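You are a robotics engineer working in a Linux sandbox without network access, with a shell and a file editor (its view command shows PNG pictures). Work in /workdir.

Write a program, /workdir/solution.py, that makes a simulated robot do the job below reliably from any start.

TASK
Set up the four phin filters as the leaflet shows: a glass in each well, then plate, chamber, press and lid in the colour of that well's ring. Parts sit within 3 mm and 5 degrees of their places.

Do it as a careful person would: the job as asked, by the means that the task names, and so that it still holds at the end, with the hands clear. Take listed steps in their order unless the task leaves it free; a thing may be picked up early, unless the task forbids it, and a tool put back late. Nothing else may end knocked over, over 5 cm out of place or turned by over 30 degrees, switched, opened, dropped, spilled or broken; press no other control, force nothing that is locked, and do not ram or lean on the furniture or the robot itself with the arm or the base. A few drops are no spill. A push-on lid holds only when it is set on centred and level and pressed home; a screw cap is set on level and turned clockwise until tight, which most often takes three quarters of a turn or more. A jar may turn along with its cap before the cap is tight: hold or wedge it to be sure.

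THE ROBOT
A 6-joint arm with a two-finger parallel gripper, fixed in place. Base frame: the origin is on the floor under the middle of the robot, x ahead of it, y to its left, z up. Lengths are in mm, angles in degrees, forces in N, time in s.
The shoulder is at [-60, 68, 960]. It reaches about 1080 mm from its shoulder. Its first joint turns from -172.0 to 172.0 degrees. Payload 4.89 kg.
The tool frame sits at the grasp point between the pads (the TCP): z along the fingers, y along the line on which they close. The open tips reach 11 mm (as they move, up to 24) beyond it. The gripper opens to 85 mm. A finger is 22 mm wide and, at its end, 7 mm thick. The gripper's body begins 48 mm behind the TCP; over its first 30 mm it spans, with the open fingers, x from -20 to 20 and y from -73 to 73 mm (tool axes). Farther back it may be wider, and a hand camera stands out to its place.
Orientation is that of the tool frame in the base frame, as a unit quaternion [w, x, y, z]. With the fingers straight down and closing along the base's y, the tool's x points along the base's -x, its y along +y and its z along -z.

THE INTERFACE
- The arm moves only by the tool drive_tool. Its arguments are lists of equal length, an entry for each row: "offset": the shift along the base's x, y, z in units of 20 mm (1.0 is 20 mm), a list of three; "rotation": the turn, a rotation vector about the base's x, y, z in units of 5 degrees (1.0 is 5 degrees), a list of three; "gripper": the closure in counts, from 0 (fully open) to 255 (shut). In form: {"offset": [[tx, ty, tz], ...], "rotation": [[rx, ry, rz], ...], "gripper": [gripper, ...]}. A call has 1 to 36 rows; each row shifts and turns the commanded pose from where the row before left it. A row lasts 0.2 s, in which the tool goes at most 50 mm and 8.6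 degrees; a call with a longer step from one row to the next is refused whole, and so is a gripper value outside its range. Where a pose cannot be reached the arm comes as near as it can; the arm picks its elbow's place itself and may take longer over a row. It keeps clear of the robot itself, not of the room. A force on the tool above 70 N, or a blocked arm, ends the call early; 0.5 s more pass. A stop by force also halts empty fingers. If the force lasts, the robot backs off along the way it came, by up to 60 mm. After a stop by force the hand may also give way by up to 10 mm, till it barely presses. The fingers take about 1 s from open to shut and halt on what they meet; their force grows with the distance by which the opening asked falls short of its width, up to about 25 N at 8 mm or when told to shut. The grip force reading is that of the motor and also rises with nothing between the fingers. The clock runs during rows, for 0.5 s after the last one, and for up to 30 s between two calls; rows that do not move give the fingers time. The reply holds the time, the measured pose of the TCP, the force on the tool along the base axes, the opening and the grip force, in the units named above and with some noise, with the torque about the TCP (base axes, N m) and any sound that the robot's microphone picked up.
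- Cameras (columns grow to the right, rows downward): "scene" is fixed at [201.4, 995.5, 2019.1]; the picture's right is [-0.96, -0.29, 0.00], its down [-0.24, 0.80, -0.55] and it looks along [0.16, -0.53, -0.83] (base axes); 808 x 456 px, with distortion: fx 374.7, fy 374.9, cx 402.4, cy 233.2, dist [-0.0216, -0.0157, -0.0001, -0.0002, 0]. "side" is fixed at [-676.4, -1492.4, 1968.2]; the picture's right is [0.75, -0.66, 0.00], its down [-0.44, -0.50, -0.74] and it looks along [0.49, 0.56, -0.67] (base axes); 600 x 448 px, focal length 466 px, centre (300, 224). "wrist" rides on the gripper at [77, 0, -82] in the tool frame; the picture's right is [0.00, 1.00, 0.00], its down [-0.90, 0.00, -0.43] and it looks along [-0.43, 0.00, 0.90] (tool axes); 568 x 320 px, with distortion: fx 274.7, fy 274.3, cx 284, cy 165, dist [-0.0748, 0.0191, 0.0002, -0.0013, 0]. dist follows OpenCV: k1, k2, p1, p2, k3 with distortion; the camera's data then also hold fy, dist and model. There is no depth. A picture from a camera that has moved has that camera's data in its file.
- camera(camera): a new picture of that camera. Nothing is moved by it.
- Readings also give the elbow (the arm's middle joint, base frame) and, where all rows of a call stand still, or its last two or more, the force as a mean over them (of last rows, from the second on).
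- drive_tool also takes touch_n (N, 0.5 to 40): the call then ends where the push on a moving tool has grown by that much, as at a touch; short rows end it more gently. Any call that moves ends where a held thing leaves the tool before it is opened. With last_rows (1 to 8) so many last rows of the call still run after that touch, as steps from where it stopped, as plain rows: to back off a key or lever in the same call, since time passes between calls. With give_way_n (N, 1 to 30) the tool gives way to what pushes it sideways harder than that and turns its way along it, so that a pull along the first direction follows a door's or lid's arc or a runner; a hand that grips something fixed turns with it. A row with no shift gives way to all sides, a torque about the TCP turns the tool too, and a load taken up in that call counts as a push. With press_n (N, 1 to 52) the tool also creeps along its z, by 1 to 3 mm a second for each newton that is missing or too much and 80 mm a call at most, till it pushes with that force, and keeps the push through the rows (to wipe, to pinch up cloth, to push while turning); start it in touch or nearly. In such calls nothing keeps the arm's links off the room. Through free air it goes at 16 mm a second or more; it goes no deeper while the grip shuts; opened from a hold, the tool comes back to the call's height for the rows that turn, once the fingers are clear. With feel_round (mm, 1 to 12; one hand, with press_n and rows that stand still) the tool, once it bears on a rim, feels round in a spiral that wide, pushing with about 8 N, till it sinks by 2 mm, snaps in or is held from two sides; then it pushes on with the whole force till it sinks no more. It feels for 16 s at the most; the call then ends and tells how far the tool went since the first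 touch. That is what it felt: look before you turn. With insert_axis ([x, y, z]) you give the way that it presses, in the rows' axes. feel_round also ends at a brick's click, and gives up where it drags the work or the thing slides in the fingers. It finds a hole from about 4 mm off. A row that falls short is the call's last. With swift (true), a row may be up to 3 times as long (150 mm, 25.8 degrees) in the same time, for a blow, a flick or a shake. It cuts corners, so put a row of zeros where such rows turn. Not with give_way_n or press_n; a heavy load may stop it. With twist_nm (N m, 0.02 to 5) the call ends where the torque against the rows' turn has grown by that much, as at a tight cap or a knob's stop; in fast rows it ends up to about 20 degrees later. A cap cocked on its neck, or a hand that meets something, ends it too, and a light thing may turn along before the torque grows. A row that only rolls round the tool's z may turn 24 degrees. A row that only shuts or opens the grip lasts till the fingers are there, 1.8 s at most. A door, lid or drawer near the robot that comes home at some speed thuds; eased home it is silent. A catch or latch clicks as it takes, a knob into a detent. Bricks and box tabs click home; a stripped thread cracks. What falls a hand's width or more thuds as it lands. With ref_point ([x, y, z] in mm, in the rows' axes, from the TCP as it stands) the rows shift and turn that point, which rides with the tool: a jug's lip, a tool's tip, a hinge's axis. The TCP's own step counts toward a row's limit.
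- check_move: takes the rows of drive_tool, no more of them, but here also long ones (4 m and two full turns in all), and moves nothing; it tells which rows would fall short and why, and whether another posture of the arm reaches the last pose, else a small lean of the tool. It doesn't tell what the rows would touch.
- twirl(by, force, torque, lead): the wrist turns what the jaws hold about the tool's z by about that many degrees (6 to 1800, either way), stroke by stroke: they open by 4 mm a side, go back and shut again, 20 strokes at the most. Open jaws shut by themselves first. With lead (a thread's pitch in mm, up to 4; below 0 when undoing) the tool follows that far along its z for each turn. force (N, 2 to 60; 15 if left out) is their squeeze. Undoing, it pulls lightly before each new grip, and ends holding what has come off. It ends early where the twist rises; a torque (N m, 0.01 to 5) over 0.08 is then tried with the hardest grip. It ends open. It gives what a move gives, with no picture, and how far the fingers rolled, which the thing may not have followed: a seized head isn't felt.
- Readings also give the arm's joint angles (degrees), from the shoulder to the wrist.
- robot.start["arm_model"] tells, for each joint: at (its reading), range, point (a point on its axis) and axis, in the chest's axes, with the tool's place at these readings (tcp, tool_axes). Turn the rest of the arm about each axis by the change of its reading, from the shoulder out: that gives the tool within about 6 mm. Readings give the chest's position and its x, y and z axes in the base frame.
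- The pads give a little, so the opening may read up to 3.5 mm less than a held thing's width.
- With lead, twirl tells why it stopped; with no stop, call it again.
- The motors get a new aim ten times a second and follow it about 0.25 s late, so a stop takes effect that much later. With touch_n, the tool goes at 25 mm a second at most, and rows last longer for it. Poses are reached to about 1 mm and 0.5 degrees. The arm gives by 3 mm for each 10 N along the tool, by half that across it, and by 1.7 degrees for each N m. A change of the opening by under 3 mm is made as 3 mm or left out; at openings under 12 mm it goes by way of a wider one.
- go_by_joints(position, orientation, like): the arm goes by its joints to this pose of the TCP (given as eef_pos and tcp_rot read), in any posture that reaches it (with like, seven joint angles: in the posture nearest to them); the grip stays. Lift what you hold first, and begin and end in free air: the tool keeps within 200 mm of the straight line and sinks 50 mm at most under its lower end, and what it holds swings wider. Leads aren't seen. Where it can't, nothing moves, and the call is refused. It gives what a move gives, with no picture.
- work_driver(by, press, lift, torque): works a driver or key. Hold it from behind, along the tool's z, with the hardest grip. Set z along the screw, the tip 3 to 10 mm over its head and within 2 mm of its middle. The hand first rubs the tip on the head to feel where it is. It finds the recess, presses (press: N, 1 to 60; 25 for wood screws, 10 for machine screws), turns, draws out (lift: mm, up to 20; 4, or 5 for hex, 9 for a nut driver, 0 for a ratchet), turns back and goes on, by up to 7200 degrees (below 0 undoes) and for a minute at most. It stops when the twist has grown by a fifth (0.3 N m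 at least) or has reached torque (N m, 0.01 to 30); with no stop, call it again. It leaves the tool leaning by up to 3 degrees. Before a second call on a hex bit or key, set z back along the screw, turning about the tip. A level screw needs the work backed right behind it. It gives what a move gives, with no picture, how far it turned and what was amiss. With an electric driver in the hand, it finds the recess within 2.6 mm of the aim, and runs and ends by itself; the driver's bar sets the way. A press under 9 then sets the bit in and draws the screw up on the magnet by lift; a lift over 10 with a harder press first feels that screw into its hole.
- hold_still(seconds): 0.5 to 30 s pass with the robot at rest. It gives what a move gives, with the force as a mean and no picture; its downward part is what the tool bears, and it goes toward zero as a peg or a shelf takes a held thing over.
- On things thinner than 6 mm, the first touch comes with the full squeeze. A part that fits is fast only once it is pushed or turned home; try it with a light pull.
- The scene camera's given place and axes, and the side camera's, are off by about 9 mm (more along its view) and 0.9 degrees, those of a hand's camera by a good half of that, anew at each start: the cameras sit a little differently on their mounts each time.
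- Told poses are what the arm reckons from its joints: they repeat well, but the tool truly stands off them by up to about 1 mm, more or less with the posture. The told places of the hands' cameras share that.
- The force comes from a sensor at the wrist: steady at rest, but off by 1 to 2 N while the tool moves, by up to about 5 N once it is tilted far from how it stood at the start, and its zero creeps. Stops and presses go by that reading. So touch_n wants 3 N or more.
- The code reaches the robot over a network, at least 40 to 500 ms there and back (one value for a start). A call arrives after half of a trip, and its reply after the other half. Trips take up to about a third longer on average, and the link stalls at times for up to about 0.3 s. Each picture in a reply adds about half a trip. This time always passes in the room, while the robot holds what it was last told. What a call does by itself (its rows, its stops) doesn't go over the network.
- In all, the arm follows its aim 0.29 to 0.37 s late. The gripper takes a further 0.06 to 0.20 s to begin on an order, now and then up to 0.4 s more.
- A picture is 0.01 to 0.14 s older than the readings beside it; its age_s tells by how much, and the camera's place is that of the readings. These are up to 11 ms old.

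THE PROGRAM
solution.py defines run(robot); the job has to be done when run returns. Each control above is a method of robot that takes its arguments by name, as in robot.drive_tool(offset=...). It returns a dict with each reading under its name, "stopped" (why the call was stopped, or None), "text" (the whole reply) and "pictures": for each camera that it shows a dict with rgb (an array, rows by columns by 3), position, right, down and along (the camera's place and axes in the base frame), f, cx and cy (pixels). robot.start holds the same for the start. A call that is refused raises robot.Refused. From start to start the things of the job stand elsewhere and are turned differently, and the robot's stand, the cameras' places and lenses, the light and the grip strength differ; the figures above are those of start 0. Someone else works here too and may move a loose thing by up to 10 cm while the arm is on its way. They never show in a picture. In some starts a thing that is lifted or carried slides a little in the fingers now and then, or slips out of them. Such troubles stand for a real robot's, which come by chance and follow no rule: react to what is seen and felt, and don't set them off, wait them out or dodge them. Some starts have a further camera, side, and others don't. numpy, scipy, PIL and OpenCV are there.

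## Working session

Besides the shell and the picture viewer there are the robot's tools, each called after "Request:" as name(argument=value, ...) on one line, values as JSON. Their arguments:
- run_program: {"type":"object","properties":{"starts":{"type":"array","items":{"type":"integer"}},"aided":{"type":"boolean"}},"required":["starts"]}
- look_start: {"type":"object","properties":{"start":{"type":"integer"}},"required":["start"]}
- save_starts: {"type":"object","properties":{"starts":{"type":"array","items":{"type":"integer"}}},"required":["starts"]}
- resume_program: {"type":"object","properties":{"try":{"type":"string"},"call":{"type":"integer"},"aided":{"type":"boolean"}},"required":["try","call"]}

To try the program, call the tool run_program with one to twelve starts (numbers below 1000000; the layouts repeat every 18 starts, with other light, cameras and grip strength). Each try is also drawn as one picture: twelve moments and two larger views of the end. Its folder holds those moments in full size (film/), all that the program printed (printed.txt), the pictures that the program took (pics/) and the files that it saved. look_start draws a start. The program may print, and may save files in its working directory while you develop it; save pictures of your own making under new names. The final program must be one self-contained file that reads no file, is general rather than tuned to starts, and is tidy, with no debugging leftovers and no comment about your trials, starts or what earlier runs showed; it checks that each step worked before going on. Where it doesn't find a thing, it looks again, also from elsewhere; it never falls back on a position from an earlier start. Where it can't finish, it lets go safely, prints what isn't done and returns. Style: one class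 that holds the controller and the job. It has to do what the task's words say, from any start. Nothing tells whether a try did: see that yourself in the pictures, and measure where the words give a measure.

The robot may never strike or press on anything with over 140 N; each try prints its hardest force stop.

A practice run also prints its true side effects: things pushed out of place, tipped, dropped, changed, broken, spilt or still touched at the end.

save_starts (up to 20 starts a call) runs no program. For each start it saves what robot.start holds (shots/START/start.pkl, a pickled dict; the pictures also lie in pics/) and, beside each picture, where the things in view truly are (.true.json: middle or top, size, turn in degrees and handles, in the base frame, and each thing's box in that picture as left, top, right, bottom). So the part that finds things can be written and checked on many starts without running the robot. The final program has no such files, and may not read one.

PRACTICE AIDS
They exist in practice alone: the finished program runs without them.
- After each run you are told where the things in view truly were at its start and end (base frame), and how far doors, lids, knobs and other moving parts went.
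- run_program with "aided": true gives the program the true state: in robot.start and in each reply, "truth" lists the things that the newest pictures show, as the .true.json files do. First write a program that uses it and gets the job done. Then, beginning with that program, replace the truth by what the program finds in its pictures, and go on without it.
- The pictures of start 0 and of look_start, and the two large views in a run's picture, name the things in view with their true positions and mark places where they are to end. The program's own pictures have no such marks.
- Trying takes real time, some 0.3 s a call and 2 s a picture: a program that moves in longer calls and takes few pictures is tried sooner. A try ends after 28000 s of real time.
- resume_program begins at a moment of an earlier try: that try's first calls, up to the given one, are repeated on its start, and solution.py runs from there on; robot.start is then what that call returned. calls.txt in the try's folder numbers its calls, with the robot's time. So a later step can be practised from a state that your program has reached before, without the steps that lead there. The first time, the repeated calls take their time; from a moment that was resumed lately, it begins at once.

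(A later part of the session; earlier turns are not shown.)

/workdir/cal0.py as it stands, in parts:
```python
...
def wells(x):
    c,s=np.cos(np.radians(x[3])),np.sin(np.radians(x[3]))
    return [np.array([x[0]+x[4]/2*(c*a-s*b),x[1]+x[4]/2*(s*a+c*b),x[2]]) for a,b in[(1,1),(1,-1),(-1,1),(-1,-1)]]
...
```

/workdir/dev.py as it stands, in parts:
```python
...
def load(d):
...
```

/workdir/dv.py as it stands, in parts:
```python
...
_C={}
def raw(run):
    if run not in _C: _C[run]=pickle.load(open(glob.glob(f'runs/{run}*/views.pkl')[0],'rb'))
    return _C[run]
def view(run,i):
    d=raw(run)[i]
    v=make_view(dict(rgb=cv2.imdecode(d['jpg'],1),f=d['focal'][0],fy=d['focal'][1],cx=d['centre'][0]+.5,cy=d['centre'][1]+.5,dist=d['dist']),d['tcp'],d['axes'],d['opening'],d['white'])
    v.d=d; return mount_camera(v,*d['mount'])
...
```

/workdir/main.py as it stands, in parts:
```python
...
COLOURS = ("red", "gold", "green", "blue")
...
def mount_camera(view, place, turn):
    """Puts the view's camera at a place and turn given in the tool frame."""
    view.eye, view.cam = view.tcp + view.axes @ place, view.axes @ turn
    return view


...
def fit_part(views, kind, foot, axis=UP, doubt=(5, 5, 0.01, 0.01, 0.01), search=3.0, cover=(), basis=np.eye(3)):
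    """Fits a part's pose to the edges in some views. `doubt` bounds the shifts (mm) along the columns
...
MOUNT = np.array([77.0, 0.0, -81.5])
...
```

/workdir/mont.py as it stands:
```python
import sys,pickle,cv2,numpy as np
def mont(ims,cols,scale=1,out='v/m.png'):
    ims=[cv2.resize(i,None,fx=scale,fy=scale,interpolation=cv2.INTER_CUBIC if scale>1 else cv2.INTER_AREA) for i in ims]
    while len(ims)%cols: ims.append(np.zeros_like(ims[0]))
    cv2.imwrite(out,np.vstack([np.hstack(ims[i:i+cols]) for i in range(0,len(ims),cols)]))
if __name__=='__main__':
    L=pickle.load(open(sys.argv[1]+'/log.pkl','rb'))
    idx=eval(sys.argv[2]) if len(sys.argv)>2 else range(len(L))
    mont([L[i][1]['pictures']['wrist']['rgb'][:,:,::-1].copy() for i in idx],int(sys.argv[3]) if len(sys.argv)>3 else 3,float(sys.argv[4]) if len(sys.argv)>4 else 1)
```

```bash
cd /workdir && cat debug.py build.sh dv.py; ls; ls runs | tail -30; nproc; free -g
```

```text
# ---------------------------------------------------------------- development hooks
import pickle, time, traceback
np.set_printoptions(suppress=True, precision=1, linewidth=200)
_LOG, _PICS = [], []
def _say(*a): _LOG.append(' '.join(str(x) for x in a))
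def _truth(self, a):
    mid = a.foot + a.axis * HEIGHT[a.kind] / 2
    T = [np.array(t['centre']) - mid for t in self.state.get('truth') or [] if a.kind in t['name']]
    T = [t for t in T if np.linalg.norm(t) < 25]
    return 'true %s' % T[0] if T else ''
def _note(self, what, colour, a, b):
    t = '%6.1f p%d' % (self.state['time_s'], len(_PICS) - 1)
    if what in ('layer', 'at'):
        _say(t, what, colour, a.kind, 'd', a.foot - b, 'lean %.1f sc %.2f sh %.2f' % (lean(a.axis), a.score, a.share), np.round(getattr(a, 'paint', [0]), 2).max())
    elif what == 'held':
        _say(t, what, colour, a.kind, (a.foot - b.tcp) @ b.axes, 'tilt', np.degrees((a.axis @ b.axes)[:2]), 'sc %.2f' % a.score, 'w', self.opening, 'moved %.1f %.1f' % (np.linalg.norm((a.foot - b.tcp) @ b.axes - self.held.foot), np.degrees(np.linalg.norm(a.axis @ b.axes - self.held.axis))), _truth(self, a))
    elif what == 'seat':
        _say(t, what, colour, 'miss %.1f' % a, 'F', self.state['force'], 'w', self.opening)
    else:
        _say(t, '==', what, colour, a, b)
        if b is False: print(t, what, colour, a, b)
PhinSetter.note = _note
_look, _read, _scan, _cal = PhinSetter.look, PhinSetter.read, PhinSetter.scan, PhinSetter.calibrate
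def look(self):
    v = _look(self)
    _PICS.append(dict(jpg=cv2.imencode('.png', np.clip(v.rgb * v.white, 0, 255).round().astype(np.uint8))[1], white=v.white, tcp=v.tcp, axes=v.axes, opening=v.opening, focal=v.focal, centre=v.centre, dist=v.dist, mount=self.mount, wells=dict(self.wells), layers=dict(self.layers), held=self.held and dict(vars(self.held)), t=self.state['time_s'], truth=self.state.get('truth')))
    return v
def read(self, r):
    _read(self, r)
    s = r.get('stopped')
    if s and 'as much as was asked' not in s or 'out of reach' in r.get('text', ''):
        _say('%6.1f' % r['time_s'], 'STOP', s, self.pose, 'w', self.opening, 'F', r['force']); print(_LOG[-1][:200])
    for l in r.get('text', '').split('\n'):
        if 'sound' in l or 'heard' in l: _say('%6.1f' % r['time_s'], 'SOUND', l); print(_LOG[-1][:200])
def scan(self, v):
    t = time.process_time(); _scan(self, v)
    _say('%6.1f p%d' % (self.state['time_s'], len(_PICS) - 1), 'scan %.1fs' % (time.process_time() - t), len(self.loose), ' '.join('%s-%s(%.0f,%.0f)%.2f' % ((p.colour or '')[:2], p.kind[:2], *p.foot[:2], p.trust) for p in self.loose if p.view is v))
def cal(self):
    ok = _cal(self); _say('cal', ok, self.mount[0], {c: w for c, w in self.wells.items()}); return ok
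PhinSetter.look, PhinSetter.read, PhinSetter.scan, PhinSetter.calibrate = look, read, scan, cal
def run(robot):
    job = PhinSetter(robot); t0 = time.time()
    try: job.run()
    except Exception as e: print(traceback.format_exc()[-20 if "dropped" in str(e) else -700:]); _say(traceback.format_exc())
    print('layers', job.layers, 'sim %.0f real %.0f pics %d' % (job.state['time_s'], time.time() - t0, len(_PICS)))
    open('log.txt', 'w').write('\n'.join(_LOG) + '\n'); pickle.dump(_PICS, open('views.pkl', 'wb'))
_install = PhinSetter.install
def install(self, colour):
    ok = _install(self, colour)
    if not ok and self.opening < 5:
        p = self.pose.copy(); self.move(np.r_[p[:2], 990, p[3:]]); self.set_opening(85)
        c = np.r_[p[:2], 750]
        for d in ((0, 0), (-40, 90), (-130, 0), (-40, -90)):
            self.move(np.r_[c[:2] + d, 960, 0, 10, 0]); self.look()
        raise RuntimeError('dropped')
    return ok
PhinSetter.install = install
#!/bin/sh
cd /workdir
if [ "$1" = final ]; then cat vision.py controller.py > solution.py; else cat vision.py controller.py debug.py > solution.py; fi
cat vision.py controller.py > main.py
python3 -c "import ast;ast.parse(open('solution.py').read())" && wc -l solution.py
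import pickle,sys,glob,time
import numpy as np, cv2
from main import *
from mont import mont
np.set_printoptions(suppress=True,linewidth=200,precision=2)
_C={}
def raw(run):
    if run not in _C: _C[run]=pickle.load(open(glob.glob(f'runs/{run}*/views.pkl')[0],'rb'))
    return _C[run]
def view(run,i):
    d=raw(run)[i]
    v=make_view(dict(rgb=cv2.imdecode(d['jpg'],1),f=d['focal'][0],fy=d['focal'][1],cx=d['centre'][0]+.5,cy=d['centre'][1]+.5,dist=d['dist']),d['tcp'],d['axes'],d['opening'],d['white'])
    v.d=d; return mount_camera(v,*d['mount'])
def draw(v,fits=(),S=2,crop=None):
    im=cv2.resize(np.clip(v.rgb[...,::-1],0,255).astype(np.uint8),None,fx=S,fy=S,interpolation=cv2.INTER_CUBIC)
    for f in fits:
        l=outline(v,f.kind,f.foot,f.axis)
        if not len(l.points): continue
        for u in project(v,f.foot+l.points@frame_of(f.axis).T): cv2.circle(im,(int(round((u[0]+.5)*S-.5)),int(round((u[1]+.5)*S-.5))),0 if S<3 else 1,(255,0,255),-1)
    return im if crop is None else im[crop[1]*S:crop[3]*S,crop[0]*S:crop[2]*S]
def show(run,idx,cols=3,scale=1):
    ims=[]
    for i in idx:
        im=draw(view(run,i),S=1); cv2.putText(im,str(i),(5,20),0,.7,(255,255,255),2); ims.append(im)
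    mont(ims,cols,scale)
if __name__=='__main__': show(sys.argv[1],eval(sys.argv[2]),int(sys.argv[3]) if len(sys.argv)>3 else 3,float(sys.argv[4]) if len(sys.argv)>4 else 1)
build.sh
cal0.py
cam0.py
collect006.py
controller.py
debug.py
dev.py
dv.py
fix0.npy
kin.py
lib0.py
listing.py
main.py
mont.py
pics
prof0.py
rows.pkl
runs
shots
solution.py
start0
t1.py
t2.py
t3.py
t4.py
t5.py
t6.py
t7.py
truth.py
v
vision.py
005_start0
006_start19
006_start22
006_start24
006_start26
006_start27
006_start30
006_start31
006_start33
006_start35
007_start0
008_start0
009_start1
009_start2
009_start3
009_start4
009_start5
009_start6
010_start10
010_start11
010_start12
010_start13
010_start14
010_start15
010_start16
010_start17
010_start18
010_start7
010_start8
010_start9
2
               total        used        free      shared  buff/cache   available
Mem:               3           0           3           0           0           3
Swap:              0           0           0
```

```bash
cd /workdir && cut -c1-210 runs/010_start8/log.txt | sed -n '1,200p' | tail -75
```

```text
 366.3 p48 layer blue glass d [-1.3  0.2 -0.5] lean 0.4 sc 0.93 sh 1.00 0.3
 366.3 p48 held blue plate [ 0.8 -0.5 30.5] tilt [0.3 0.3] sc 0.71 w 55.4 moved 0.5 0.2 true [-0.3  0.7 -1.4]
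 370.3 p49 held blue plate [ 0.9 -0.5 30.4] tilt [0.2 0.3] sc 0.67 w 55.4 moved 0.1 0.1 true [-0.5  0.1 -0.6]
 374.2 p49 seat blue miss 0.3 F [0.0, -0.5, -0.7] w 55.4
 382.1 p50 layer blue plate d [-0.7  1.4  0.6] lean 0.5 sc 0.85 sh 1.00 1.0
 382.1 p50 == install blue 1 True
 387.2 p51 scan 1.2s 12 bl-li(396,280)0.94 re-ch(469,230)0.93 go-ch(544,278)0.92 bl-ch(468,132)0.83
 395.1 p52 at red chamber d [-0.  -0.4  0.2] lean 0.0 sc 0.84 sh 0.96 0
 404.6 p53 layer red plate d [ 0.9 -0.5  0.8] lean 0.1 sc 0.79 sh 1.00 1.0
 404.6 p53 held red chamber [-0.3 -0.3 51.2] tilt [-0.  -0.3] sc 0.78 w 51.1 moved 0.4 0.4 true [-1.   0.9 -0.5]
 408.0 p54 held red chamber [-0.3 -0.4 51.2] tilt [-0.  -0.2] sc 0.80 w 51.1 moved 0.1 0.0 true [-0.5  0.2 -0.2]
 412.1 p54 seat red miss -0.1 F [0.5, 0.0, -0.4] w 51.1
 419.7 p55 layer red chamber d [-1.   0.7  0.4] lean 0.7 sc 0.89 sh 1.00 0.93
 419.7 p55 == install red 2 True
 425.2 p56 scan 0.9s 11 go-ch(543,278)0.94 gr-ch(470,329)0.88
 432.3 p57 at gold chamber d [-0.1 -0.2  0. ] lean 0.0 sc 0.85 sh 1.00 0
 441.8 p58 layer gold plate d [-3.5  2.1  0. ] lean 0.3 sc 0.86 sh 1.00 1.0
 441.8 p58 held gold chamber [ 0.3 -0.5 53.6] tilt [ 0.1 -0. ] sc 0.84 w 51.1 moved 0.5 0.3 true [-0.3  0.8 -0.5]
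 441.8 p58 == install gold 2 False
 445.8 p59 held gold chamber [ 0.2 -0.4 53.7] tilt [ 0.2 -0.1] sc 0.83 w 51.1 moved 0.1 0.1 true [-1.   0.1 -0.9]
 445.8 p59 scan 1.3s 10 re-li(403,900)0.96 re-pr(532,688)0.88 bl-pr(394,802)0.69 go-pr(542,788)0.65
 464.8 p60 scan 1.1s 11 gr-ch(470,328)0.91
 472.2 p61 at green chamber d [-0.  -0.3  0.2] lean 0.0 sc 0.90 sh 1.00 0
 481.3 p62 layer green plate d [-1.9  2.1  0.2] lean 0.2 sc 0.80 sh 1.00 1.0
 481.3 p62 held green chamber [ 0.4 -0.1 52.9] tilt [ 0.2 -0.4] sc 0.85 w 50.4 moved 0.2 0.2 
 485.2 p63 held green chamber [ 0.4 -0.1 52.8] tilt [ 0.2 -0.5] sc 0.84 w 50.4 moved 0.1 0.0 
 489.2 p63 seat green miss -0.0 F [0.0, -0.7, 0.0] w 50.4
 496.6 p64 layer green chamber d [-2.4  2.5  0.3] lean 0.6 sc 0.89 sh 1.00 0.96
 496.6 p64 == install green 2 True
 502.5 p65 scan 1.0s 10 bl-li(397,281)0.97 go-li(396,182)0.96 bl-ch(469,132)0.89
 509.8 p66 at blue chamber d [ 0.1 -0.3  0.2] lean 0.0 sc 0.88 sh 0.98 0
 519.4 p67 layer blue plate d [-0.8  1.6  0.2] lean 0.7 sc 0.84 sh 1.00 1.0
 519.4 p67 held blue chamber [-0.4 -0.2 52.4] tilt [ 0.4 -0.4] sc 0.87 w 50.8 moved 0.2 0.3 true [-0.1  0.8 -0.2]
 523.4 p68 held blue chamber [-0.4 -0.1 52.4] tilt [ 0.5 -0.4] sc 0.85 w 50.8 moved 0.1 0.1 true [-0.6  0.2 -0.3]
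 527.3 p68 seat blue miss -0.2 F [0.3, -0.7, 0.3] w 50.8
 535.4 p69 layer blue chamber d [-1.7  1.9  0.7] lean 0.6 sc 0.86 sh 1.00 0.96
 535.4 p69 == install blue 2 True
 541.1 p70 scan 1.4s 9 go-ch(465,746)0.95 bl-pr(395,803)0.71 gr-pr(553,891)0.68 re-pr(533,689)0.67
 549.4 p71 at red press d [-0.1 -0.7  0.5] lean 0.0 sc 0.72 sh 0.97 0
 557.5 p72 layer red chamber d [-0.9  0.6  0.4] lean 0.5 sc 0.88 sh 1.00 0.92
 557.5 p72 held red press [ 0.3 -0.1 58.8] tilt [-0.2 -0.2] sc 0.71 w 13.0 moved 0.2 0.3 true [ 0.1  1.2 -2.1]
 560.8 p73 held red press [ 0.5 -0.1 58.7] tilt [-0.3 -0.3] sc 0.65 w 13.0 moved 0.2 0.2 true [ 0.3  0.9 -2.4]
 567.5 p73 seat red miss 1.2 F [0.1, -0.3, 0.1] w 13.0
 574.9 p74 layer red press d [0.  2.6 0.3] lean 0.1 sc 0.67 sh 1.00 0.92
 574.9 p74 == install red 3 True
 582.6 p75 scan 1.2s 8 gr-pr(549,888)0.80
 590.5 p76 at green press d [ 0.3 -0.3  0.3] lean 0.0 sc 0.81 sh 0.80 0
 600.7 STOP stopped in row 26: the force on the tool passed its limit at 71 N (the readings are from after the stop); the commanded pose is now the measured one [ 504.1  574.1  901.9 -104.2   29.9    0.2] w 12.
 600.7 p76 == install green 3 False
 604.8 p77 held green press [-18.8  -0.5  45.8] tilt [26.5  0.2] sc 0.60 w 12.2 moved 9.5 0.2 
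 604.8 p77 scan 1.4s 7 gr-li(387,705)0.96 go-ch(466,746)0.93 bl-pr(396,803)0.76
 627.5 p78 scan 1.1s 8 go-ch(464,744)0.92 re-li(403,899)0.91 go-pr(542,787)0.84 gr-pr(533,686)0.77 bl-pr(394,800)0.72
 635.5 p79 at blue press d [-0.1 -0.9  0.8] lean 0.0 sc 0.79 sh 0.96 0
 644.5 p80 layer blue chamber d [-1.7  1.7  0.5] lean 0.3 sc 0.83 sh 1.00 0.94
 644.5 p80 held blue press [ 0.9 -0.7 57.5] tilt [-0.   0.6] sc 0.76 w 13.0 moved 0.8 0.5 true [ 0.1  0.9 -2.5]
 647.9 p81 held blue press [ 1.2 -0.8 57.4] tilt [-0.2  0.8] sc 0.71 w 13.0 moved 0.4 0.3 true [ 0.8  0.9 -1.6]
 654.5 p81 seat blue miss 1.1 F [0.2, -0.4, -0.4] w 13.0
 662.0 p82 layer blue press d [-0.7  3.4  0.4] lean 0.5 sc 0.68 sh 1.00 0.94
 662.0 p82 == install blue 3 True
 669.3 p83 scan 1.0s 7 re-li(401,898)0.93
 676.9 p84 at red lid d [0.  0.2 0.4] lean 0.0 sc 0.89 sh 0.74 0
 686.3 p85 layer red chamber d [ 0.7 -1.7  0.5] lean 0.6 sc 0.94 sh 1.00 1.0
 686.3 p85 held red lid [-5.6 -0.3 38.2] tilt [12.4  0.2] sc 0.84 w 14.0 moved 0.3 0.1 true [-0.  -0.1 -0.4]
 689.8 p86 held red lid [-5.6 -0.3 38.2] tilt [12.6  0.1] sc 0.80 w 14.0 moved 0.1 0.2 true [-0.4  0.1 -0.3]
 693.5 p86 seat red miss 0.3 F [0.8, 0.6, 0.6] w 14.0
 700.9 p87 layer red lid d [ 2.3 -0.3 -0.1] lean 0.7 sc 0.95 sh 1.00 1.0
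 700.9 p87 == install red 4 True
 709.0 p88 scan 0.9s 6 go-li(394,180)0.93 bl-li(396,279)0.92
 716.9 p89 at blue lid d [0.3 0.2 0.1] lean 0.0 sc 0.84 sh 0.75 0
 726.0 p90 layer blue chamber d [-1.6  2.1  0.4] lean 0.4 sc 0.88 sh 1.00 0.98
 726.0 p90 held blue lid [-0.1 -0.4 38.3] tilt [0.1 0.3] sc 0.85 w 13.7 moved 0.5 0.2 true [-0.6 -0.  -1.1]
 729.6 p91 held blue lid [-0.1 -0.4 38.3] tilt [0.1 0.3] sc 0.80 w 13.7 moved 0.0 0.1 true [-1.   0.4 -0.6]
 733.3 p91 seat blue miss 0.3 F [0.3, 0.8, -0.4] w 13.7
 741.1 p92 layer blue lid d [-1.4  2.5  0. ] lean 0.9 sc 0.95 sh 1.00 1.0
 741.1 p92 == install blue 4 True
```

```bash
cd /workdir && cut -c1-210 runs/010_start9/log.txt | sed -n '1,40p'; grep -n -B8 "red 3 False" runs/010_start10/log.txt | cut -c1-200
```

```text
cal True [ 82.2   0.7 -91.3] {'red': array([623.8, 404.2, 756.8]), 'gold': array([520.3, 414.6, 756.8]), 'green': array([530.6, 518.2, 756.8]), 'blue': array([634.2, 507.8, 756.8])}
  53.0 p8 scan 1.9s 6 bl-li(434,235)0.97 go-li(434,136)0.93 bl-ch(509,87)0.90 gr-ch(508,284)0.87 re-ch(508,186)0.83 go-ch(582,235)0.74
  58.2 p9 scan 1.7s 7 go-li(434,137)0.97 bl-li(433,236)0.90 bl-ch(508,88)0.85 re-ch(508,186)0.84 gr-ch(508,285)0.82 -gl(582,137)0.73
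  65.5 p10 scan 2.1s 16 gr-li(425,665)0.97 re-li(445,861)0.91 re-pr(572,647)0.82 gr-pr(592,845)0.74 gr-pl(515,805)0.70 go-pl(649,690)0.69 bl-pl(504,705)0.69 bl-pr(435,762)0.68 go-pr(583,748)0.62
  70.8 p11 scan 2.0s 17 gr-li(426,664)0.91 re-li(446,861)0.90 go-pr(583,747)0.81 bl-pl(505,705)0.75 bl-pr(435,763)0.74 go-pl(650,690)0.74 gr-pr(592,846)0.72 re-pl(661,789)0.71 gr-pl(516,805)0.65
  80.2 p12 scan 2.1s 18 re-ch(507,186)0.88 go-ch(581,235)0.82 gr-ch(507,284)0.81 -gl(656,186)0.78 -gl(582,137)0.77
  88.2 p13 at None glass d [0.2 0.2 0.3] lean 0.0 sc 0.76 sh 1.00 0
  98.5 p14 layer red ring d [-0.2 -0.3 -0.3] lean 0.9 sc 0.98 sh 1.00 1.0
  98.5 p14 held None glass [-0.3  0.1 64.5] tilt [0.4 0.1] sc 0.74 w 54.7 moved 5.8 0.3 
 103.2 p15 held None glass [-0.7  0.3 64.6] tilt [ 0.6 -0.1] sc 0.83 w 54.7 moved 0.4 0.2 
 107.3 p15 seat red miss -0.2 F [0.5, 0.4, 0.3] w 54.7
 115.2 p16 layer red glass d [-0.6 -0.1 -0.2] lean 0.5 sc 0.90 sh 1.00 0.18
 115.2 p16 == install red 0 True
 120.0 p17 scan 2.2s 19 go-ch(582,234)0.93 -gl(656,185)0.72 -gl(656,283)0.71 -gl(656,87)0.71
 128.2 p18 at None glass d [-0.1  0.4  0.1] lean 0.0 sc 0.75 sh 1.00 0
 138.2 p19 layer gold ring d [-0.1  0.1  0.1] lean 0.7 sc 0.99 sh 1.00 1.0
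 138.2 p19 held None glass [-0.4  0.5 69.1] tilt [ 0.4 -0.3] sc 0.82 w 55.9 moved 0.6 0.3 true [ 0.4 -0.6 -0.8]
 143.1 p20 held None glass [-0.6  0.6 69. ] tilt [ 0.6 -0.3] sc 0.79 w 55.9 moved 0.2 0.2 true [-0.4 -0.5 -0.2]
 147.1 p20 seat gold miss -0.2 F [0.4, 0.1, 0.2] w 55.9
 154.9 p21 layer gold glass d [ 0.6 -0.7 -1.1] lean 0.5 sc 0.86 sh 1.00 0.45
 154.9 p21 == install gold 0 True
 159.3 p22 scan 2.2s 18 -gl(656,283)0.79
 167.4 p23 at None glass d [0.1 0.3 0.1] lean 0.0 sc 0.79 sh 1.00 0
 177.6 p24 layer green ring d [ 0.4 -0.1 -0.2] lean 0.5 sc 0.99 sh 1.00 1.0
 177.6 p24 held None glass [ 2.6 -1.7 83.1] tilt [0.1 1.5] sc 0.48 w 56.6 moved 13.8 1.5 true [ 2.9  1.2 -6. ]
 177.6 p24 == install green 0 False
 183.6 p25 held None glass [-17.    0.7  75.6] tilt [15.3 -0. ] sc 0.41 w 56.6 moved 17.9 15.6 true [ -4.9  -4.7 -11.9]
 183.6 p25 scan 1.7s 17 
 197.3 p26 held None glass [-16.9  -0.   75.7] tilt [15.2  0.5] sc 0.43 w 56.6 moved 17.9 15.5 true [ -6.1  -3.9 -11.5]
 197.3 p26 scan 2.0s 17 
 211.0 p27 held None glass [-6.2  0.5 74.1] tilt [ 8.9 -0.1] sc 0.43 w 56.6 moved 7.5 9.0 true [  0.4  -2.2 -14.4]
 211.0 p27 scan 1.9s 17 go-ch(581,235)0.91 -gl(656,88)0.58
 226.0 p28 scan 2.0s 18 go-ch(581,235)0.91 -gl(583,132)0.77 -gl(655,87)0.74
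 234.0 p29 at None glass d [0.3 0.2 0.3] lean 0.0 sc 0.77 sh 1.00 0
 245.1 p30 layer blue ring d [ 0.3 -0.7  0.4] lean 0.6 sc 0.99 sh 1.00 1.0
 245.1 p30 held None glass [-0.2 -0.5 68.8] tilt [0.3 0.4] sc 0.65 w 55.5 moved 0.6 0.4 true [ 0.1  0.2 -0.6]
 250.0 p31 held None glass [-0.2 -0.5 68.8] tilt [0.3 0.5] sc 0.77 w 55.5 moved 0.1 0.0 true [-0.1 -0.5 -0.7]
 254.2 p31 seat blue miss -0.2 F [0.3, -0.1, -0.1] w 55.5
 261.8 p32 layer blue glass d [-0.9 -0.1 -0.3] lean 0.7 sc 0.88 sh 1.00 0.38
 261.8 p32 == install blue 0 True
104- 552.8 p73 == install blue 2 True
105- 558.0 p74 scan 0.9s 8 bl-pr(375,691)0.80 re-pr(531,600)0.71
106- 565.7 p75 at red press d [-0.4 -0.3  0.5] lean 0.0 sc 0.76 sh 0.97 0
107- 573.7 p76 layer red chamber d [-0.2 -1.   1. ] lean 0.7 sc 0.84 sh 1.00 0.94
108- 573.7 p76 held red press [ 1.2 -0.3 57.1] tilt [-0.2  0.6] sc 0.78 w 12.8 moved 0.4 0.7 true [ 1.5  0.5 -2.2]
109- 577.2 p77 held red press [ 1.3 -0.4 57. ] tilt [-0.3  0.8] sc 0.74 w 12.8 moved 0.2 0.2 true [ 1.5  0.  -1.9]
110- 584.0 p77 seat red miss 1.0 F [-0.2, 0.3, 1.3] w 12.8
111- 591.6 p78 layer red press d [ 0.8 -0.3 -3.4] lean 2.7 sc 0.66 sh 1.00 0.83
112: 591.6 p78 == install red 3 False
```

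```bash
cd /workdir && cut -c1-190 runs/010_start8/log.txt | sed -n '1,75p' | grep -v scan; ls runs/010_start8; cat runs/010_start8/printed.txt | head -20
```

```text
cal True [ 75.8   0.9 -75.6] {'red': array([483.1, 555.5, 756.5]), 'gold': array([586.6, 566.9, 756.5]), 'green': array([597.9, 463.3, 756.5]), 'blue': array([494.5, 452. , 756.5])}
  80.3 p12 at None glass d [0.1 0.  0.4] lean 0.0 sc 0.78 sh 0.84 0
  90.8 p13 layer red ring d [-1.3  0.  -0.5] lean 0.4 sc 0.98 sh 1.00 1.0
  90.8 p13 held None glass [-0.4  0.  68.6] tilt [ 0.2 -0.4] sc 0.77 w 56.2 moved 0.2 0.3 
  95.2 p14 held None glass [-0.6  0.1 68.6] tilt [ 0.3 -0.5] sc 0.84 w 56.2 moved 0.2 0.1 
  99.6 p14 seat red miss -0.2 F [-0.6, -0.2, -0.7] w 56.2
 107.2 p15 layer red glass d [-1.6  0.1 -0.7] lean 0.3 sc 0.94 sh 1.00 0.22
 107.2 p15 == install red 0 True
 121.1 p17 at None glass d [-0.   0.   0.4] lean 0.0 sc 0.77 sh 0.89 0
 131.4 p18 layer gold ring d [-1.7  1.3  0.2] lean 0.5 sc 0.94 sh 1.00 1.0
 131.4 p18 held None glass [ 0.1  0.2 70.4] tilt [ 0.3 -0.6] sc 0.77 w 56.5 moved 0.3 0.2 true [-1.1  0.3 -0.2]
 136.3 p19 held None glass [-0.2  0.2 70.4] tilt [ 0.5 -0.6] sc 0.82 w 56.5 moved 0.2 0.1 true [-0.6 -0.3  0. ]
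 140.5 p19 seat gold miss -0.4 F [0.1, 0.0, -0.6] w 56.5
 147.9 p20 layer gold glass d [-1.8  1.4 -0.9] lean 0.5 sc 0.90 sh 1.00 0.41
 147.9 p20 == install gold 0 True
 162.0 p22 at None glass d [-0.2 -0.1  0.3] lean 0.0 sc 0.77 sh 0.88 0
 172.4 p23 layer green ring d [-0.2  1.6 -0.2] lean 1.1 sc 0.96 sh 1.00 1.0
 172.4 p23 held None glass [-0.2 -0.8 70. ] tilt [0.3 0.2] sc 0.73 w 55.1 moved 0.9 0.6 true [-0.3 -0.2 -0.4]
 177.1 p24 held None glass [-0.3 -0.9 70. ] tilt [0.3 0.3] sc 0.81 w 55.1 moved 0.2 0.1 true [-1.3  0.4 -0.8]
 181.4 p24 seat green miss -0.4 F [0.8, -0.2, 0.0] w 55.1
 189.0 p25 layer green glass d [-1.4  2.1 -0.4] lean 0.1 sc 0.94 sh 1.00 0.89
 189.0 p25 == install green 0 True
 201.2 p27 at None glass d [ 0.2 -0.2  0.1] lean 0.0 sc 0.78 sh 0.88 0
 210.5 p28 layer blue ring d [-0.1  0.2  0. ] lean 0.8 sc 0.95 sh 1.00 1.0
 210.5 p28 held None glass [-1.1 -0.6 70.6] tilt [0.1 0.1] sc 0.74 w 56.5 moved 0.7 0.3 true [-0.7  0.2 -0. ]
 215.4 p29 held None glass [-1.1 -0.5 70.6] tilt [ 0. -0.] sc 0.84 w 56.5 moved 0.1 0.2 true [-1.3  0.4 -0.4]
 219.8 p29 seat blue miss -0.4 F [0.7, -0.8, -0.3] w 56.5
 227.4 p30 layer blue glass d [-1.2  0.4 -0.5] lean 0.4 sc 0.93 sh 1.00 0.33
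 227.4 p30 == install blue 0 True
 242.6 p32 at red plate d [-0.2 -0.   0.9] lean 0.0 sc 0.75 sh 0.94 0
 252.6 p33 layer red glass d [ 1.1  0.8 -0.6] lean 1.2 sc 0.93 sh 1.00 0.74
 252.6 p33 held red plate [-11.3  -0.3  31.6] tilt [23.4 -0.3] sc 0.70 w 55.1 moved 0.4 0.2 true [-0.1  0.2 -0.7]
 256.5 p34 held red plate [-11.1  -0.4  31.5] tilt [23.2 -0.2] sc 0.72 w 55.1 moved 0.2 0.2 true [-0.4 -0.1 -1. ]
 260.5 p34 seat red miss 0.4 F [-0.5, 1.1, 0.5] w 55.1
 267.9 p35 layer red plate d [ 2.8 -1.1 -0.8] lean 0.6 sc 0.80 sh 1.00 1.0
 267.9 p35 == install red 1 True
 283.2 p37 at gold plate d [-0.2 -0.8  0.5] lean 0.0 sc 0.67 sh 0.96 0
 291.7 p38 layer gold glass d [-1.9  2.2 -0.9] lean 0.9 sc 0.90 sh 1.00 0.64
 291.7 p38 held gold plate [ 2.2 -0.4 31.8] tilt [-5.  -0.1] sc 0.69 w 56.2 moved 0.4 0.1 true [-0.9  0.7 -0.3]
 295.6 p39 held gold plate [ 2.1 -0.4 31.9] tilt [-5.2 -0.2] sc 0.65 w 56.2 moved 0.1 0.2 true [-0.9 -0.1 -0.3]
 299.7 p39 seat gold miss 0.3 F [-0.1, 0.3, 0.1] w 56.2
 306.9 p40 layer gold plate d [-3.4  2.   0. ] lean 0.6 sc 0.84 sh 1.00 1.0
 306.9 p40 == install gold 1 True
 319.6 p42 at green plate d [ 0.5 -0.9  0.3] lean 0.0 sc 0.72 sh 0.97 0
 329.4 p43 layer green glass d [-0.3  3.2 -0.8] lean 1.3 sc 0.94 sh 1.00 0.96
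 329.4 p43 held green plate [ 5.  -0.3 32.6] tilt [-10.   -0.3] sc 0.65 w 55.1 moved 0.4 0.1 
 333.3 p44 held green plate [ 5.  -0.3 32.6] tilt [-10.1  -0.5] sc 0.65 w 55.1 moved 0.0 0.2 
 337.2 p44 seat green miss -0.0 F [-0.1, 0.6, -0.3] w 55.1
 344.5 p45 layer green plate d [-2.   2.8 -0.6] lean 1.1 sc 0.81 sh 1.00 1.0
 344.5 p45 == install green 1 True
 357.2 p47 at blue plate d [ 0.1 -0.4  0.9] lean 0.0 sc 0.76 sh 0.95 0
 366.3 p48 layer blue glass d [-1.3  0.2 -0.5] lean 0.4 sc 0.93 sh 1.00 0.3
 366.3 p48 held blue plate [ 0.8 -0.5 30.5] tilt [0.3 0.3] sc 0.71 w 55.4 moved 0.5 0.2 true [-0.3  0.7 -1.4]
 370.3 p49 held blue plate [ 0.9 -0.5 30.4] tilt [0.2 0.3] sc 0.67 w 55.4 moved 0.1 0.1 true [-0.5  0.1 -0.6]
 374.2 p49 seat blue miss 0.3 F [0.0, -0.5, -0.7] w 55.4
 382.1 p50 layer blue plate d [-0.7  1.4  0.6] lean 0.5 sc 0.85 sh 1.00 1.0
 382.1 p50 == install blue 1 True
 395.1 p52 at red chamber d [-0.  -0.4  0.2] lean 0.0 sc 0.84 sh 0.96 0
 404.6 p53 layer red plate d [ 0.9 -0.5  0.8] lean 0.1 sc 0.79 sh 1.00 1.0
 404.6 p53 held red chamber [-0.3 -0.3 51.2] tilt [-0.  -0.3] sc 0.78 w 51.1 moved 0.4 0.4 true [-1.   0.9 -0.5]
 408.0 p54 held red chamber [-0.3 -0.4 51.2] tilt [-0.  -0.2] sc 0.80 w 51.1 moved 0.1 0.0 true [-0.5  0.2 -0.2]
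 412.1 p54 seat red miss -0.1 F [0.5, 0.0, -0.4] w 51.1
calls.txt
film
film.png
log.txt
pics
printed.txt
solution.py
views.pkl
 441.8 p58 install gold 2 False
 600.7 STOP stopped in row 26: the force on the tool passed its limit at 71 N (the readings are from after the stop); the commanded pose is now the measured one [ 504.1  574.1  901.9 -104.2   29.9    
 600.7 p76 install green 3 False
layers {'red': 5, 'gold': 2, 'green': 3, 'blue': 5} sim 744 real 390 pics 93
```

```bash
cd /workdir && python3 dv.py 010_start8 "[58,76,77,78]" 2 1.3
```

```text
(no output)
```

View /workdir/v/m.png

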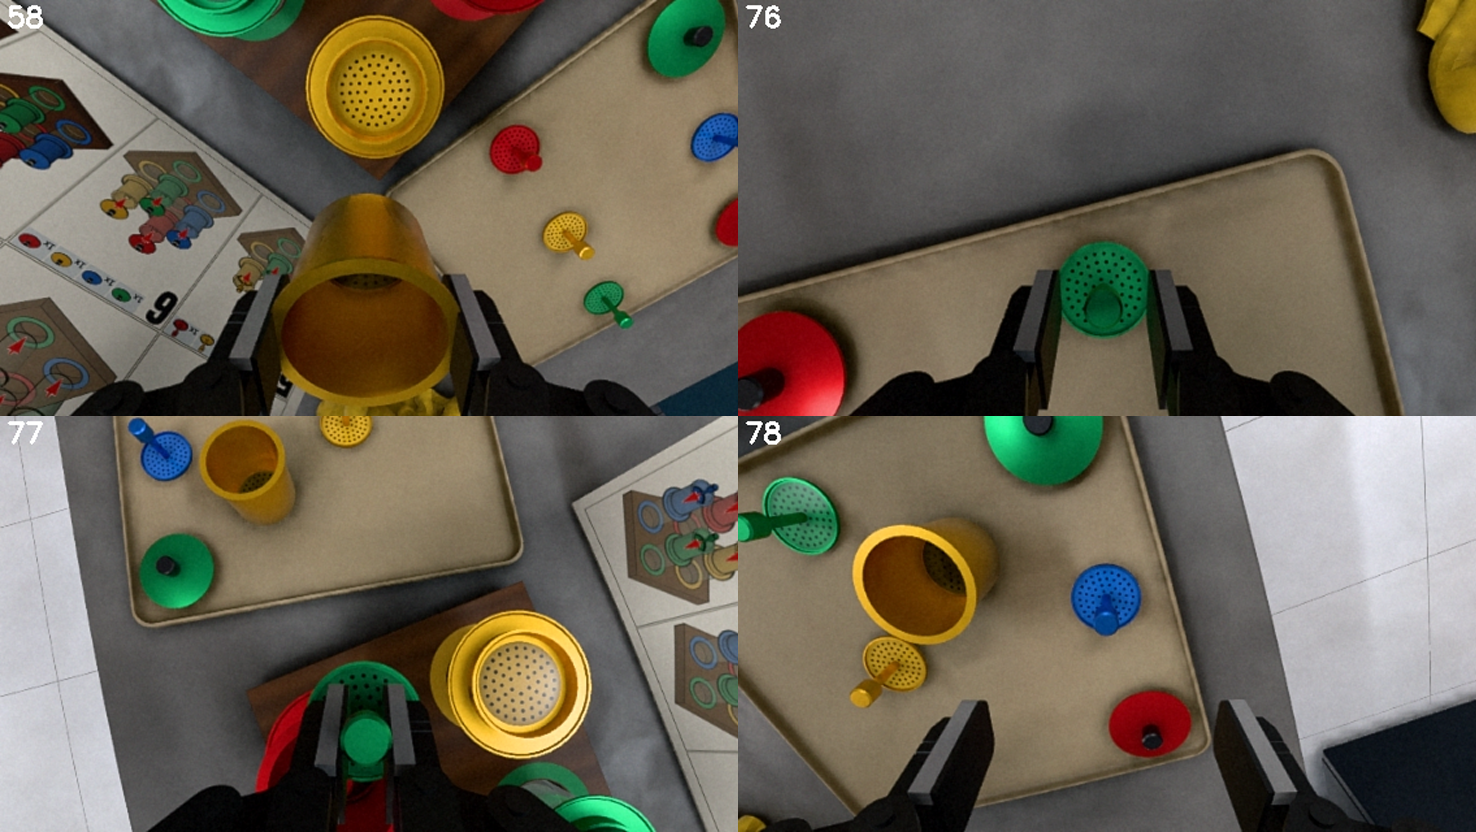

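```bash
cd /workdir && cat > t8.py <<'E'
from dv import *
import sys
for run in sys.argv[1:]:
    R=raw(run)
    last={}
    for d in R:
        for t in d['truth'] or []: last[t['name']]=t
    print(run, 'mount',R[-1]['mount'][0])
    for n,t in last.items(): print('  ',n,{k:v for k,v in t.items() if k not in('name','box','boxes')})
    print(R[-1]['wells'])
E
python3 t8.py 010_start8 | cut -c1-260
```

```text
010_start8 mount [ 75.83   0.9  -75.59]
   phin carrier {'centre': [540.0, 510.0, 743.0], 'size': [210.0, 210.0, 26.0], 'yaw': 7.0, 'tilt': 0, 'foot_top_z': [730.0, 756.0]}
   phin glass {'centre': [597.0, 465.0, 780.0], 'size': [57.0, 56.0, 75.0], 'yaw': -63.0, 'tilt': 0, 'foot_top_z': [742.0, 817.0]}
   red phin plate {'centre': [483.0, 554.0, 819.0], 'size': [76.0, 76.0, 18.0], 'yaw': -97.0, 'tilt': 0, 'foot_top_z': [810.0, 828.0]}
   red phin chamber {'centre': [483.0, 555.0, 846.0], 'size': [52.0, 51.0, 54.0], 'yaw': -67.0, 'tilt': 0, 'foot_top_z': [819.0, 873.0]}
   red phin press {'centre': [484.0, 555.0, 843.0], 'size': [42.0, 42.0, 42.0], 'yaw': -66.0, 'tilt': 0, 'foot_top_z': [822.0, 864.0]}
   red phin lid {'centre': [484.0, 555.0, 879.0], 'size': [58.0, 58.0, 24.0], 'yaw': -101.0, 'tilt': 0, 'foot_top_z': [867.0, 891.0]}
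   gold phin plate {'centre': [583.0, 568.0, 819.0], 'size': [76.0, 76.0, 18.0], 'yaw': -100.0, 'tilt': 0, 'foot_top_z': [810.0, 828.0]}
   gold phin chamber {'centre': [464.0, 745.0, 761.0], 'size': [52.0, 51.0, 54.0], 'yaw': -58.0, 'tilt': 0, 'foot_top_z': [734.0, 788.0]}
   gold phin press {'centre': [541.0, 789.0, 755.0], 'size': [42.0, 42.0, 42.0], 'yaw': -95.0, 'tilt': 0, 'foot_top_z': [734.0, 776.0]}
   gold phin lid {'centre': [395.0, 181.0, 746.0], 'size': [58.0, 58.0, 24.0], 'yaw': -90.0, 'tilt': 0, 'foot_top_z': [734.0, 758.0]}
   blue phin plate {'centre': [493.0, 453.0, 819.0], 'size': [76.0, 76.0, 18.0], 'yaw': -111.0, 'tilt': 0, 'foot_top_z': [810.0, 828.0]}
   blue phin chamber {'centre': [493.0, 454.0, 846.0], 'size': [52.0, 51.0, 54.0], 'yaw': -62.0, 'tilt': 0, 'foot_top_z': [819.0, 873.0]}
   blue phin press {'centre': [494.0, 455.0, 843.0], 'size': [42.0, 42.0, 42.0], 'yaw': -116.0, 'tilt': 0, 'foot_top_z': [822.0, 864.0]}
   blue phin lid {'centre': [493.0, 454.0, 879.0], 'size': [58.0, 58.0, 24.0], 'yaw': -84.0, 'tilt': 0, 'foot_top_z': [867.0, 891.0]}
{'red': array([483.12, 555.46, 756.5 ]), 'gold': array([586.63, 566.86, 756.5 ]), 'green': array([597.92, 463.34, 756.5 ]), 'blue': array([494.49, 451.96, 756.5 ])}
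```

```bash
cd /workdir && cat > t8.py <<'E'
from dv import *
import sys,glob
for run in sorted(glob.glob('runs/009*')+glob.glob('runs/010*')):
    R=pickle.load(open(run+'/views.pkl','rb'))
    last={};ch=[]
    for i,d in enumerate(R):
        for t in d['truth'] or []:
            n=t['name']; s=(tuple(t['centre']),t['yaw'])
            if 'carrier' in n or 'leaflet' in n or 'tray' in n:
                if n in last and last[n]!=s: ch.append((i,n,last[n],s))
                last[n]=s
    print(run,list(last),ch)
E
python3 t8.py | cut -c1-400
```

```text
runs/009_start1 ['phin carrier'] []
runs/009_start2 ['phin carrier'] []
runs/009_start3 ['phin carrier'] []
runs/009_start4 ['phin carrier'] []
runs/009_start5 ['phin carrier'] []
runs/009_start6 ['phin carrier'] []
runs/010_start10 ['phin carrier'] []
runs/010_start11 ['phin carrier'] []
runs/010_start12 ['phin carrier'] []
runs/010_start13 ['phin carrier'] []
runs/010_start14 ['phin carrier'] []
runs/010_start15 ['phin carrier'] []
runs/010_start16 ['phin carrier'] []
runs/010_start17 ['phin carrier'] []
runs/010_start18 ['phin carrier'] []
runs/010_start7 ['phin carrier'] []
runs/010_start8 ['phin carrier'] []
runs/010_start9 ['phin carrier'] []
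```

```bash
cd /workdir && cat > t9.py <<'E'
# collect ring sightings of all runs
from dv import *
import glob
out={}
for run in sorted(glob.glob('runs/009*')+glob.glob('runs/010*')):
    name=run.split('/')[1]+'/'
    R=pickle.load(open(run+'/views.pkl','rb')); import dv; dv._C.clear(); dv._C[name]=R
    S=[]; wells=R[-1]['wells']; mid=np.mean(list(wells.values()),0)
    first=next(i for i,d in enumerate(R) if np.abs(d['mount'][0]-MOUNT).max()>1e-6)
    for i,d in enumerate(R):
        if min(d['layers'].values())>0 or i<first-7: continue
        v=view(name,i); mount_camera(v,*R[-1]['mount'])
        for k,c in enumerate(COLOURS):
            if d['layers'][c]>0: continue
            f=fit_part([v],'ring',wells[c],doubt=(5,5,10,.01,.01),search=4)
            if f.score>.85 and f.share>.8: S.append(dict(i=i-first,k=k,seen=(f.foot-v.eye)@v.cam,tcp=v.tcp,axes=v.axes,held=d['held'] is not None,score=f.score))
    car=next(t for d in R for t in d['truth'] or [] if 'carrier' in t['name'])
    out[name]=dict(S=S,told=R[0]['mount'][1],mount=R[-1]['mount'],wells=wells,car=car)
    rv=Rotation.from_matrix(R[-1]['mount'][1]@R[0]['mount'][1].T).as_rotvec(degrees=True)
    print(name,len(S),sorted(set(s['i'] for s in S)),rv,R[-1]['mount'][0]-MOUNT)
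pickle.dump(out,open('sight.pkl','wb'))
E
python3 t9.py
```

```text
009_start1/ 44 [-7, -6, -5, -4, -3, -2, -1, 0, 2, 3, 6, 7, 9, 11, 12, 14, 16, 18, 21] [-0.24 -0.01 -0.05] [-0.19 -1.45  7.43]
009_start2/ 41 [-7, -6, -5, -4, -3, -2, -1, 0, 1, 2, 6, 11, 12, 13, 16, 18, 21] [-0.89 -0.15 -0.78] [-0.04 -5.54  3.11]
009_start3/ 43 [-7, -6, -5, -4, -3, -2, -1, 0, 2, 3, 6, 7, 11, 12, 13, 16, 18, 21] [0.05 0.68 0.52] [ 4.39 -1.16 -2.8 ]
009_start4/ 41 [-7, -6, -5, -4, -3, -2, -1, 0, 2, 3, 6, 7, 11, 12, 16, 18, 21] [-0.54 -0.35 -0.22] [ 1.15 -2.87  2.8 ]
009_start5/ 48 [-7, -6, -5, -4, -3, -2, -1, 0, 2, 6, 8, 11, 12, 13, 16, 17, 19, 21] [-0.08  0.47 -0.1 ] [ 1.09 -4.38 -1.42]
009_start6/ 53 [-7, -6, -5, -4, -3, -2, -1, 0, 2, 3, 6, 8, 9, 14, 15, 25, 26, 27, 40, 45, 51, 55, 59, 61, 68, 74, 78] [ 0.13  0.95 -0.43] [-2.44  1.75  2.1 ]
010_start10/ 41 [-7, -6, -5, -4, -3, -2, -1, 0, 2, 3, 9, 14, 15, 19, 21, 24] [ 0.03 -0.32 -0.05] [-2.27  5.1   7.6 ]
010_start11/ 43 [-7, -6, -5, -4, -3, -2, -1, 0, 2, 3, 6, 7, 9, 11, 12, 14, 16, 18, 21] [ 0.19  0.42 -0.41] [-3.63 -0.31  5.48]
010_start12/ 42 [-7, -6, -5, -4, -3, -2, -1, 0, 2, 3, 6, 7, 8, 11, 16, 21] [-0.29 -0.38  0.84] [ 4.2  -3.4  -3.02]
010_start13/ 43 [-7, -6, -5, -4, -3, -2, -1, 0, 2, 3, 6, 8, 11, 13, 16, 18, 21] [-0.19  0.22  0.33] [-2.09 -4.96  3.74]
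010_start14/ 44 [-7, -6, -5, -4, -3, -2, -1, 0, 1, 2, 3, 6, 7, 11, 12, 13, 16, 18, 21] [ 0.04  0.09 -0.24] [-0.68 -3.16  4.77]
010_start15/ 47 [-7, -6, -5, -4, -3, -2, -1, 0, 1, 2, 3, 6, 7, 9, 11, 12, 13, 14] [-0.22 -0.34  0.02] [ 5.52 -0.09 -5.36]
010_start16/ 43 [-7, -6, -5, -4, -3, -2, -1, 0, 2, 3, 6, 7, 9, 11, 12, 14, 16, 18, 21] [ 0.28  0.61 -0.08] [ 1.5   0.42 -2.4 ]
010_start17/ 40 [-7, -6, -5, -4, -3, -2, -1, 0, 2, 6, 11, 12, 14, 16, 18, 21, 22] [ 0.16  0.34 -0.33] [-8.46 -1.88  2.42]
010_start18/ 45 [-7, -6, -5, -4, -3, -2, -1, 0, 2, 3, 6, 8, 11, 12, 13, 18, 21, 23] [ 0.63 -0.11 -0.54] [-4.67 -0.26 -4.09]
010_start7/ 42 [-7, -6, -5, -4, -3, -2, -1, 0, 2, 3, 6, 7, 9, 11, 12, 16, 18, 21] [-0.21 -0.54  0.24] [-2.39 -1.33 -5.53]
010_start8/ 45 [-7, -6, -5, -4, -3, -2, -1, 0, 2, 3, 6, 7, 8, 9, 11, 12, 16, 19, 21] [-0.41  0.26  0.67] [-1.17  0.9   5.91]
010_start9/ 72 [-7, -6, -5, -4, -3, -2, -1, 0, 2, 3, 4, 6, 7, 8, 11, 13, 14, 16, 17, 22, 23, 27, 28, 29, 32, 34, 38, 42, 43, 44, 47, 49, 53, 57, 59, 62, 64, 68, 72, 74, 77, 79, 83] [ 0.21  0.03 -0.29] [ 5.2   0.71 -9.78]
```

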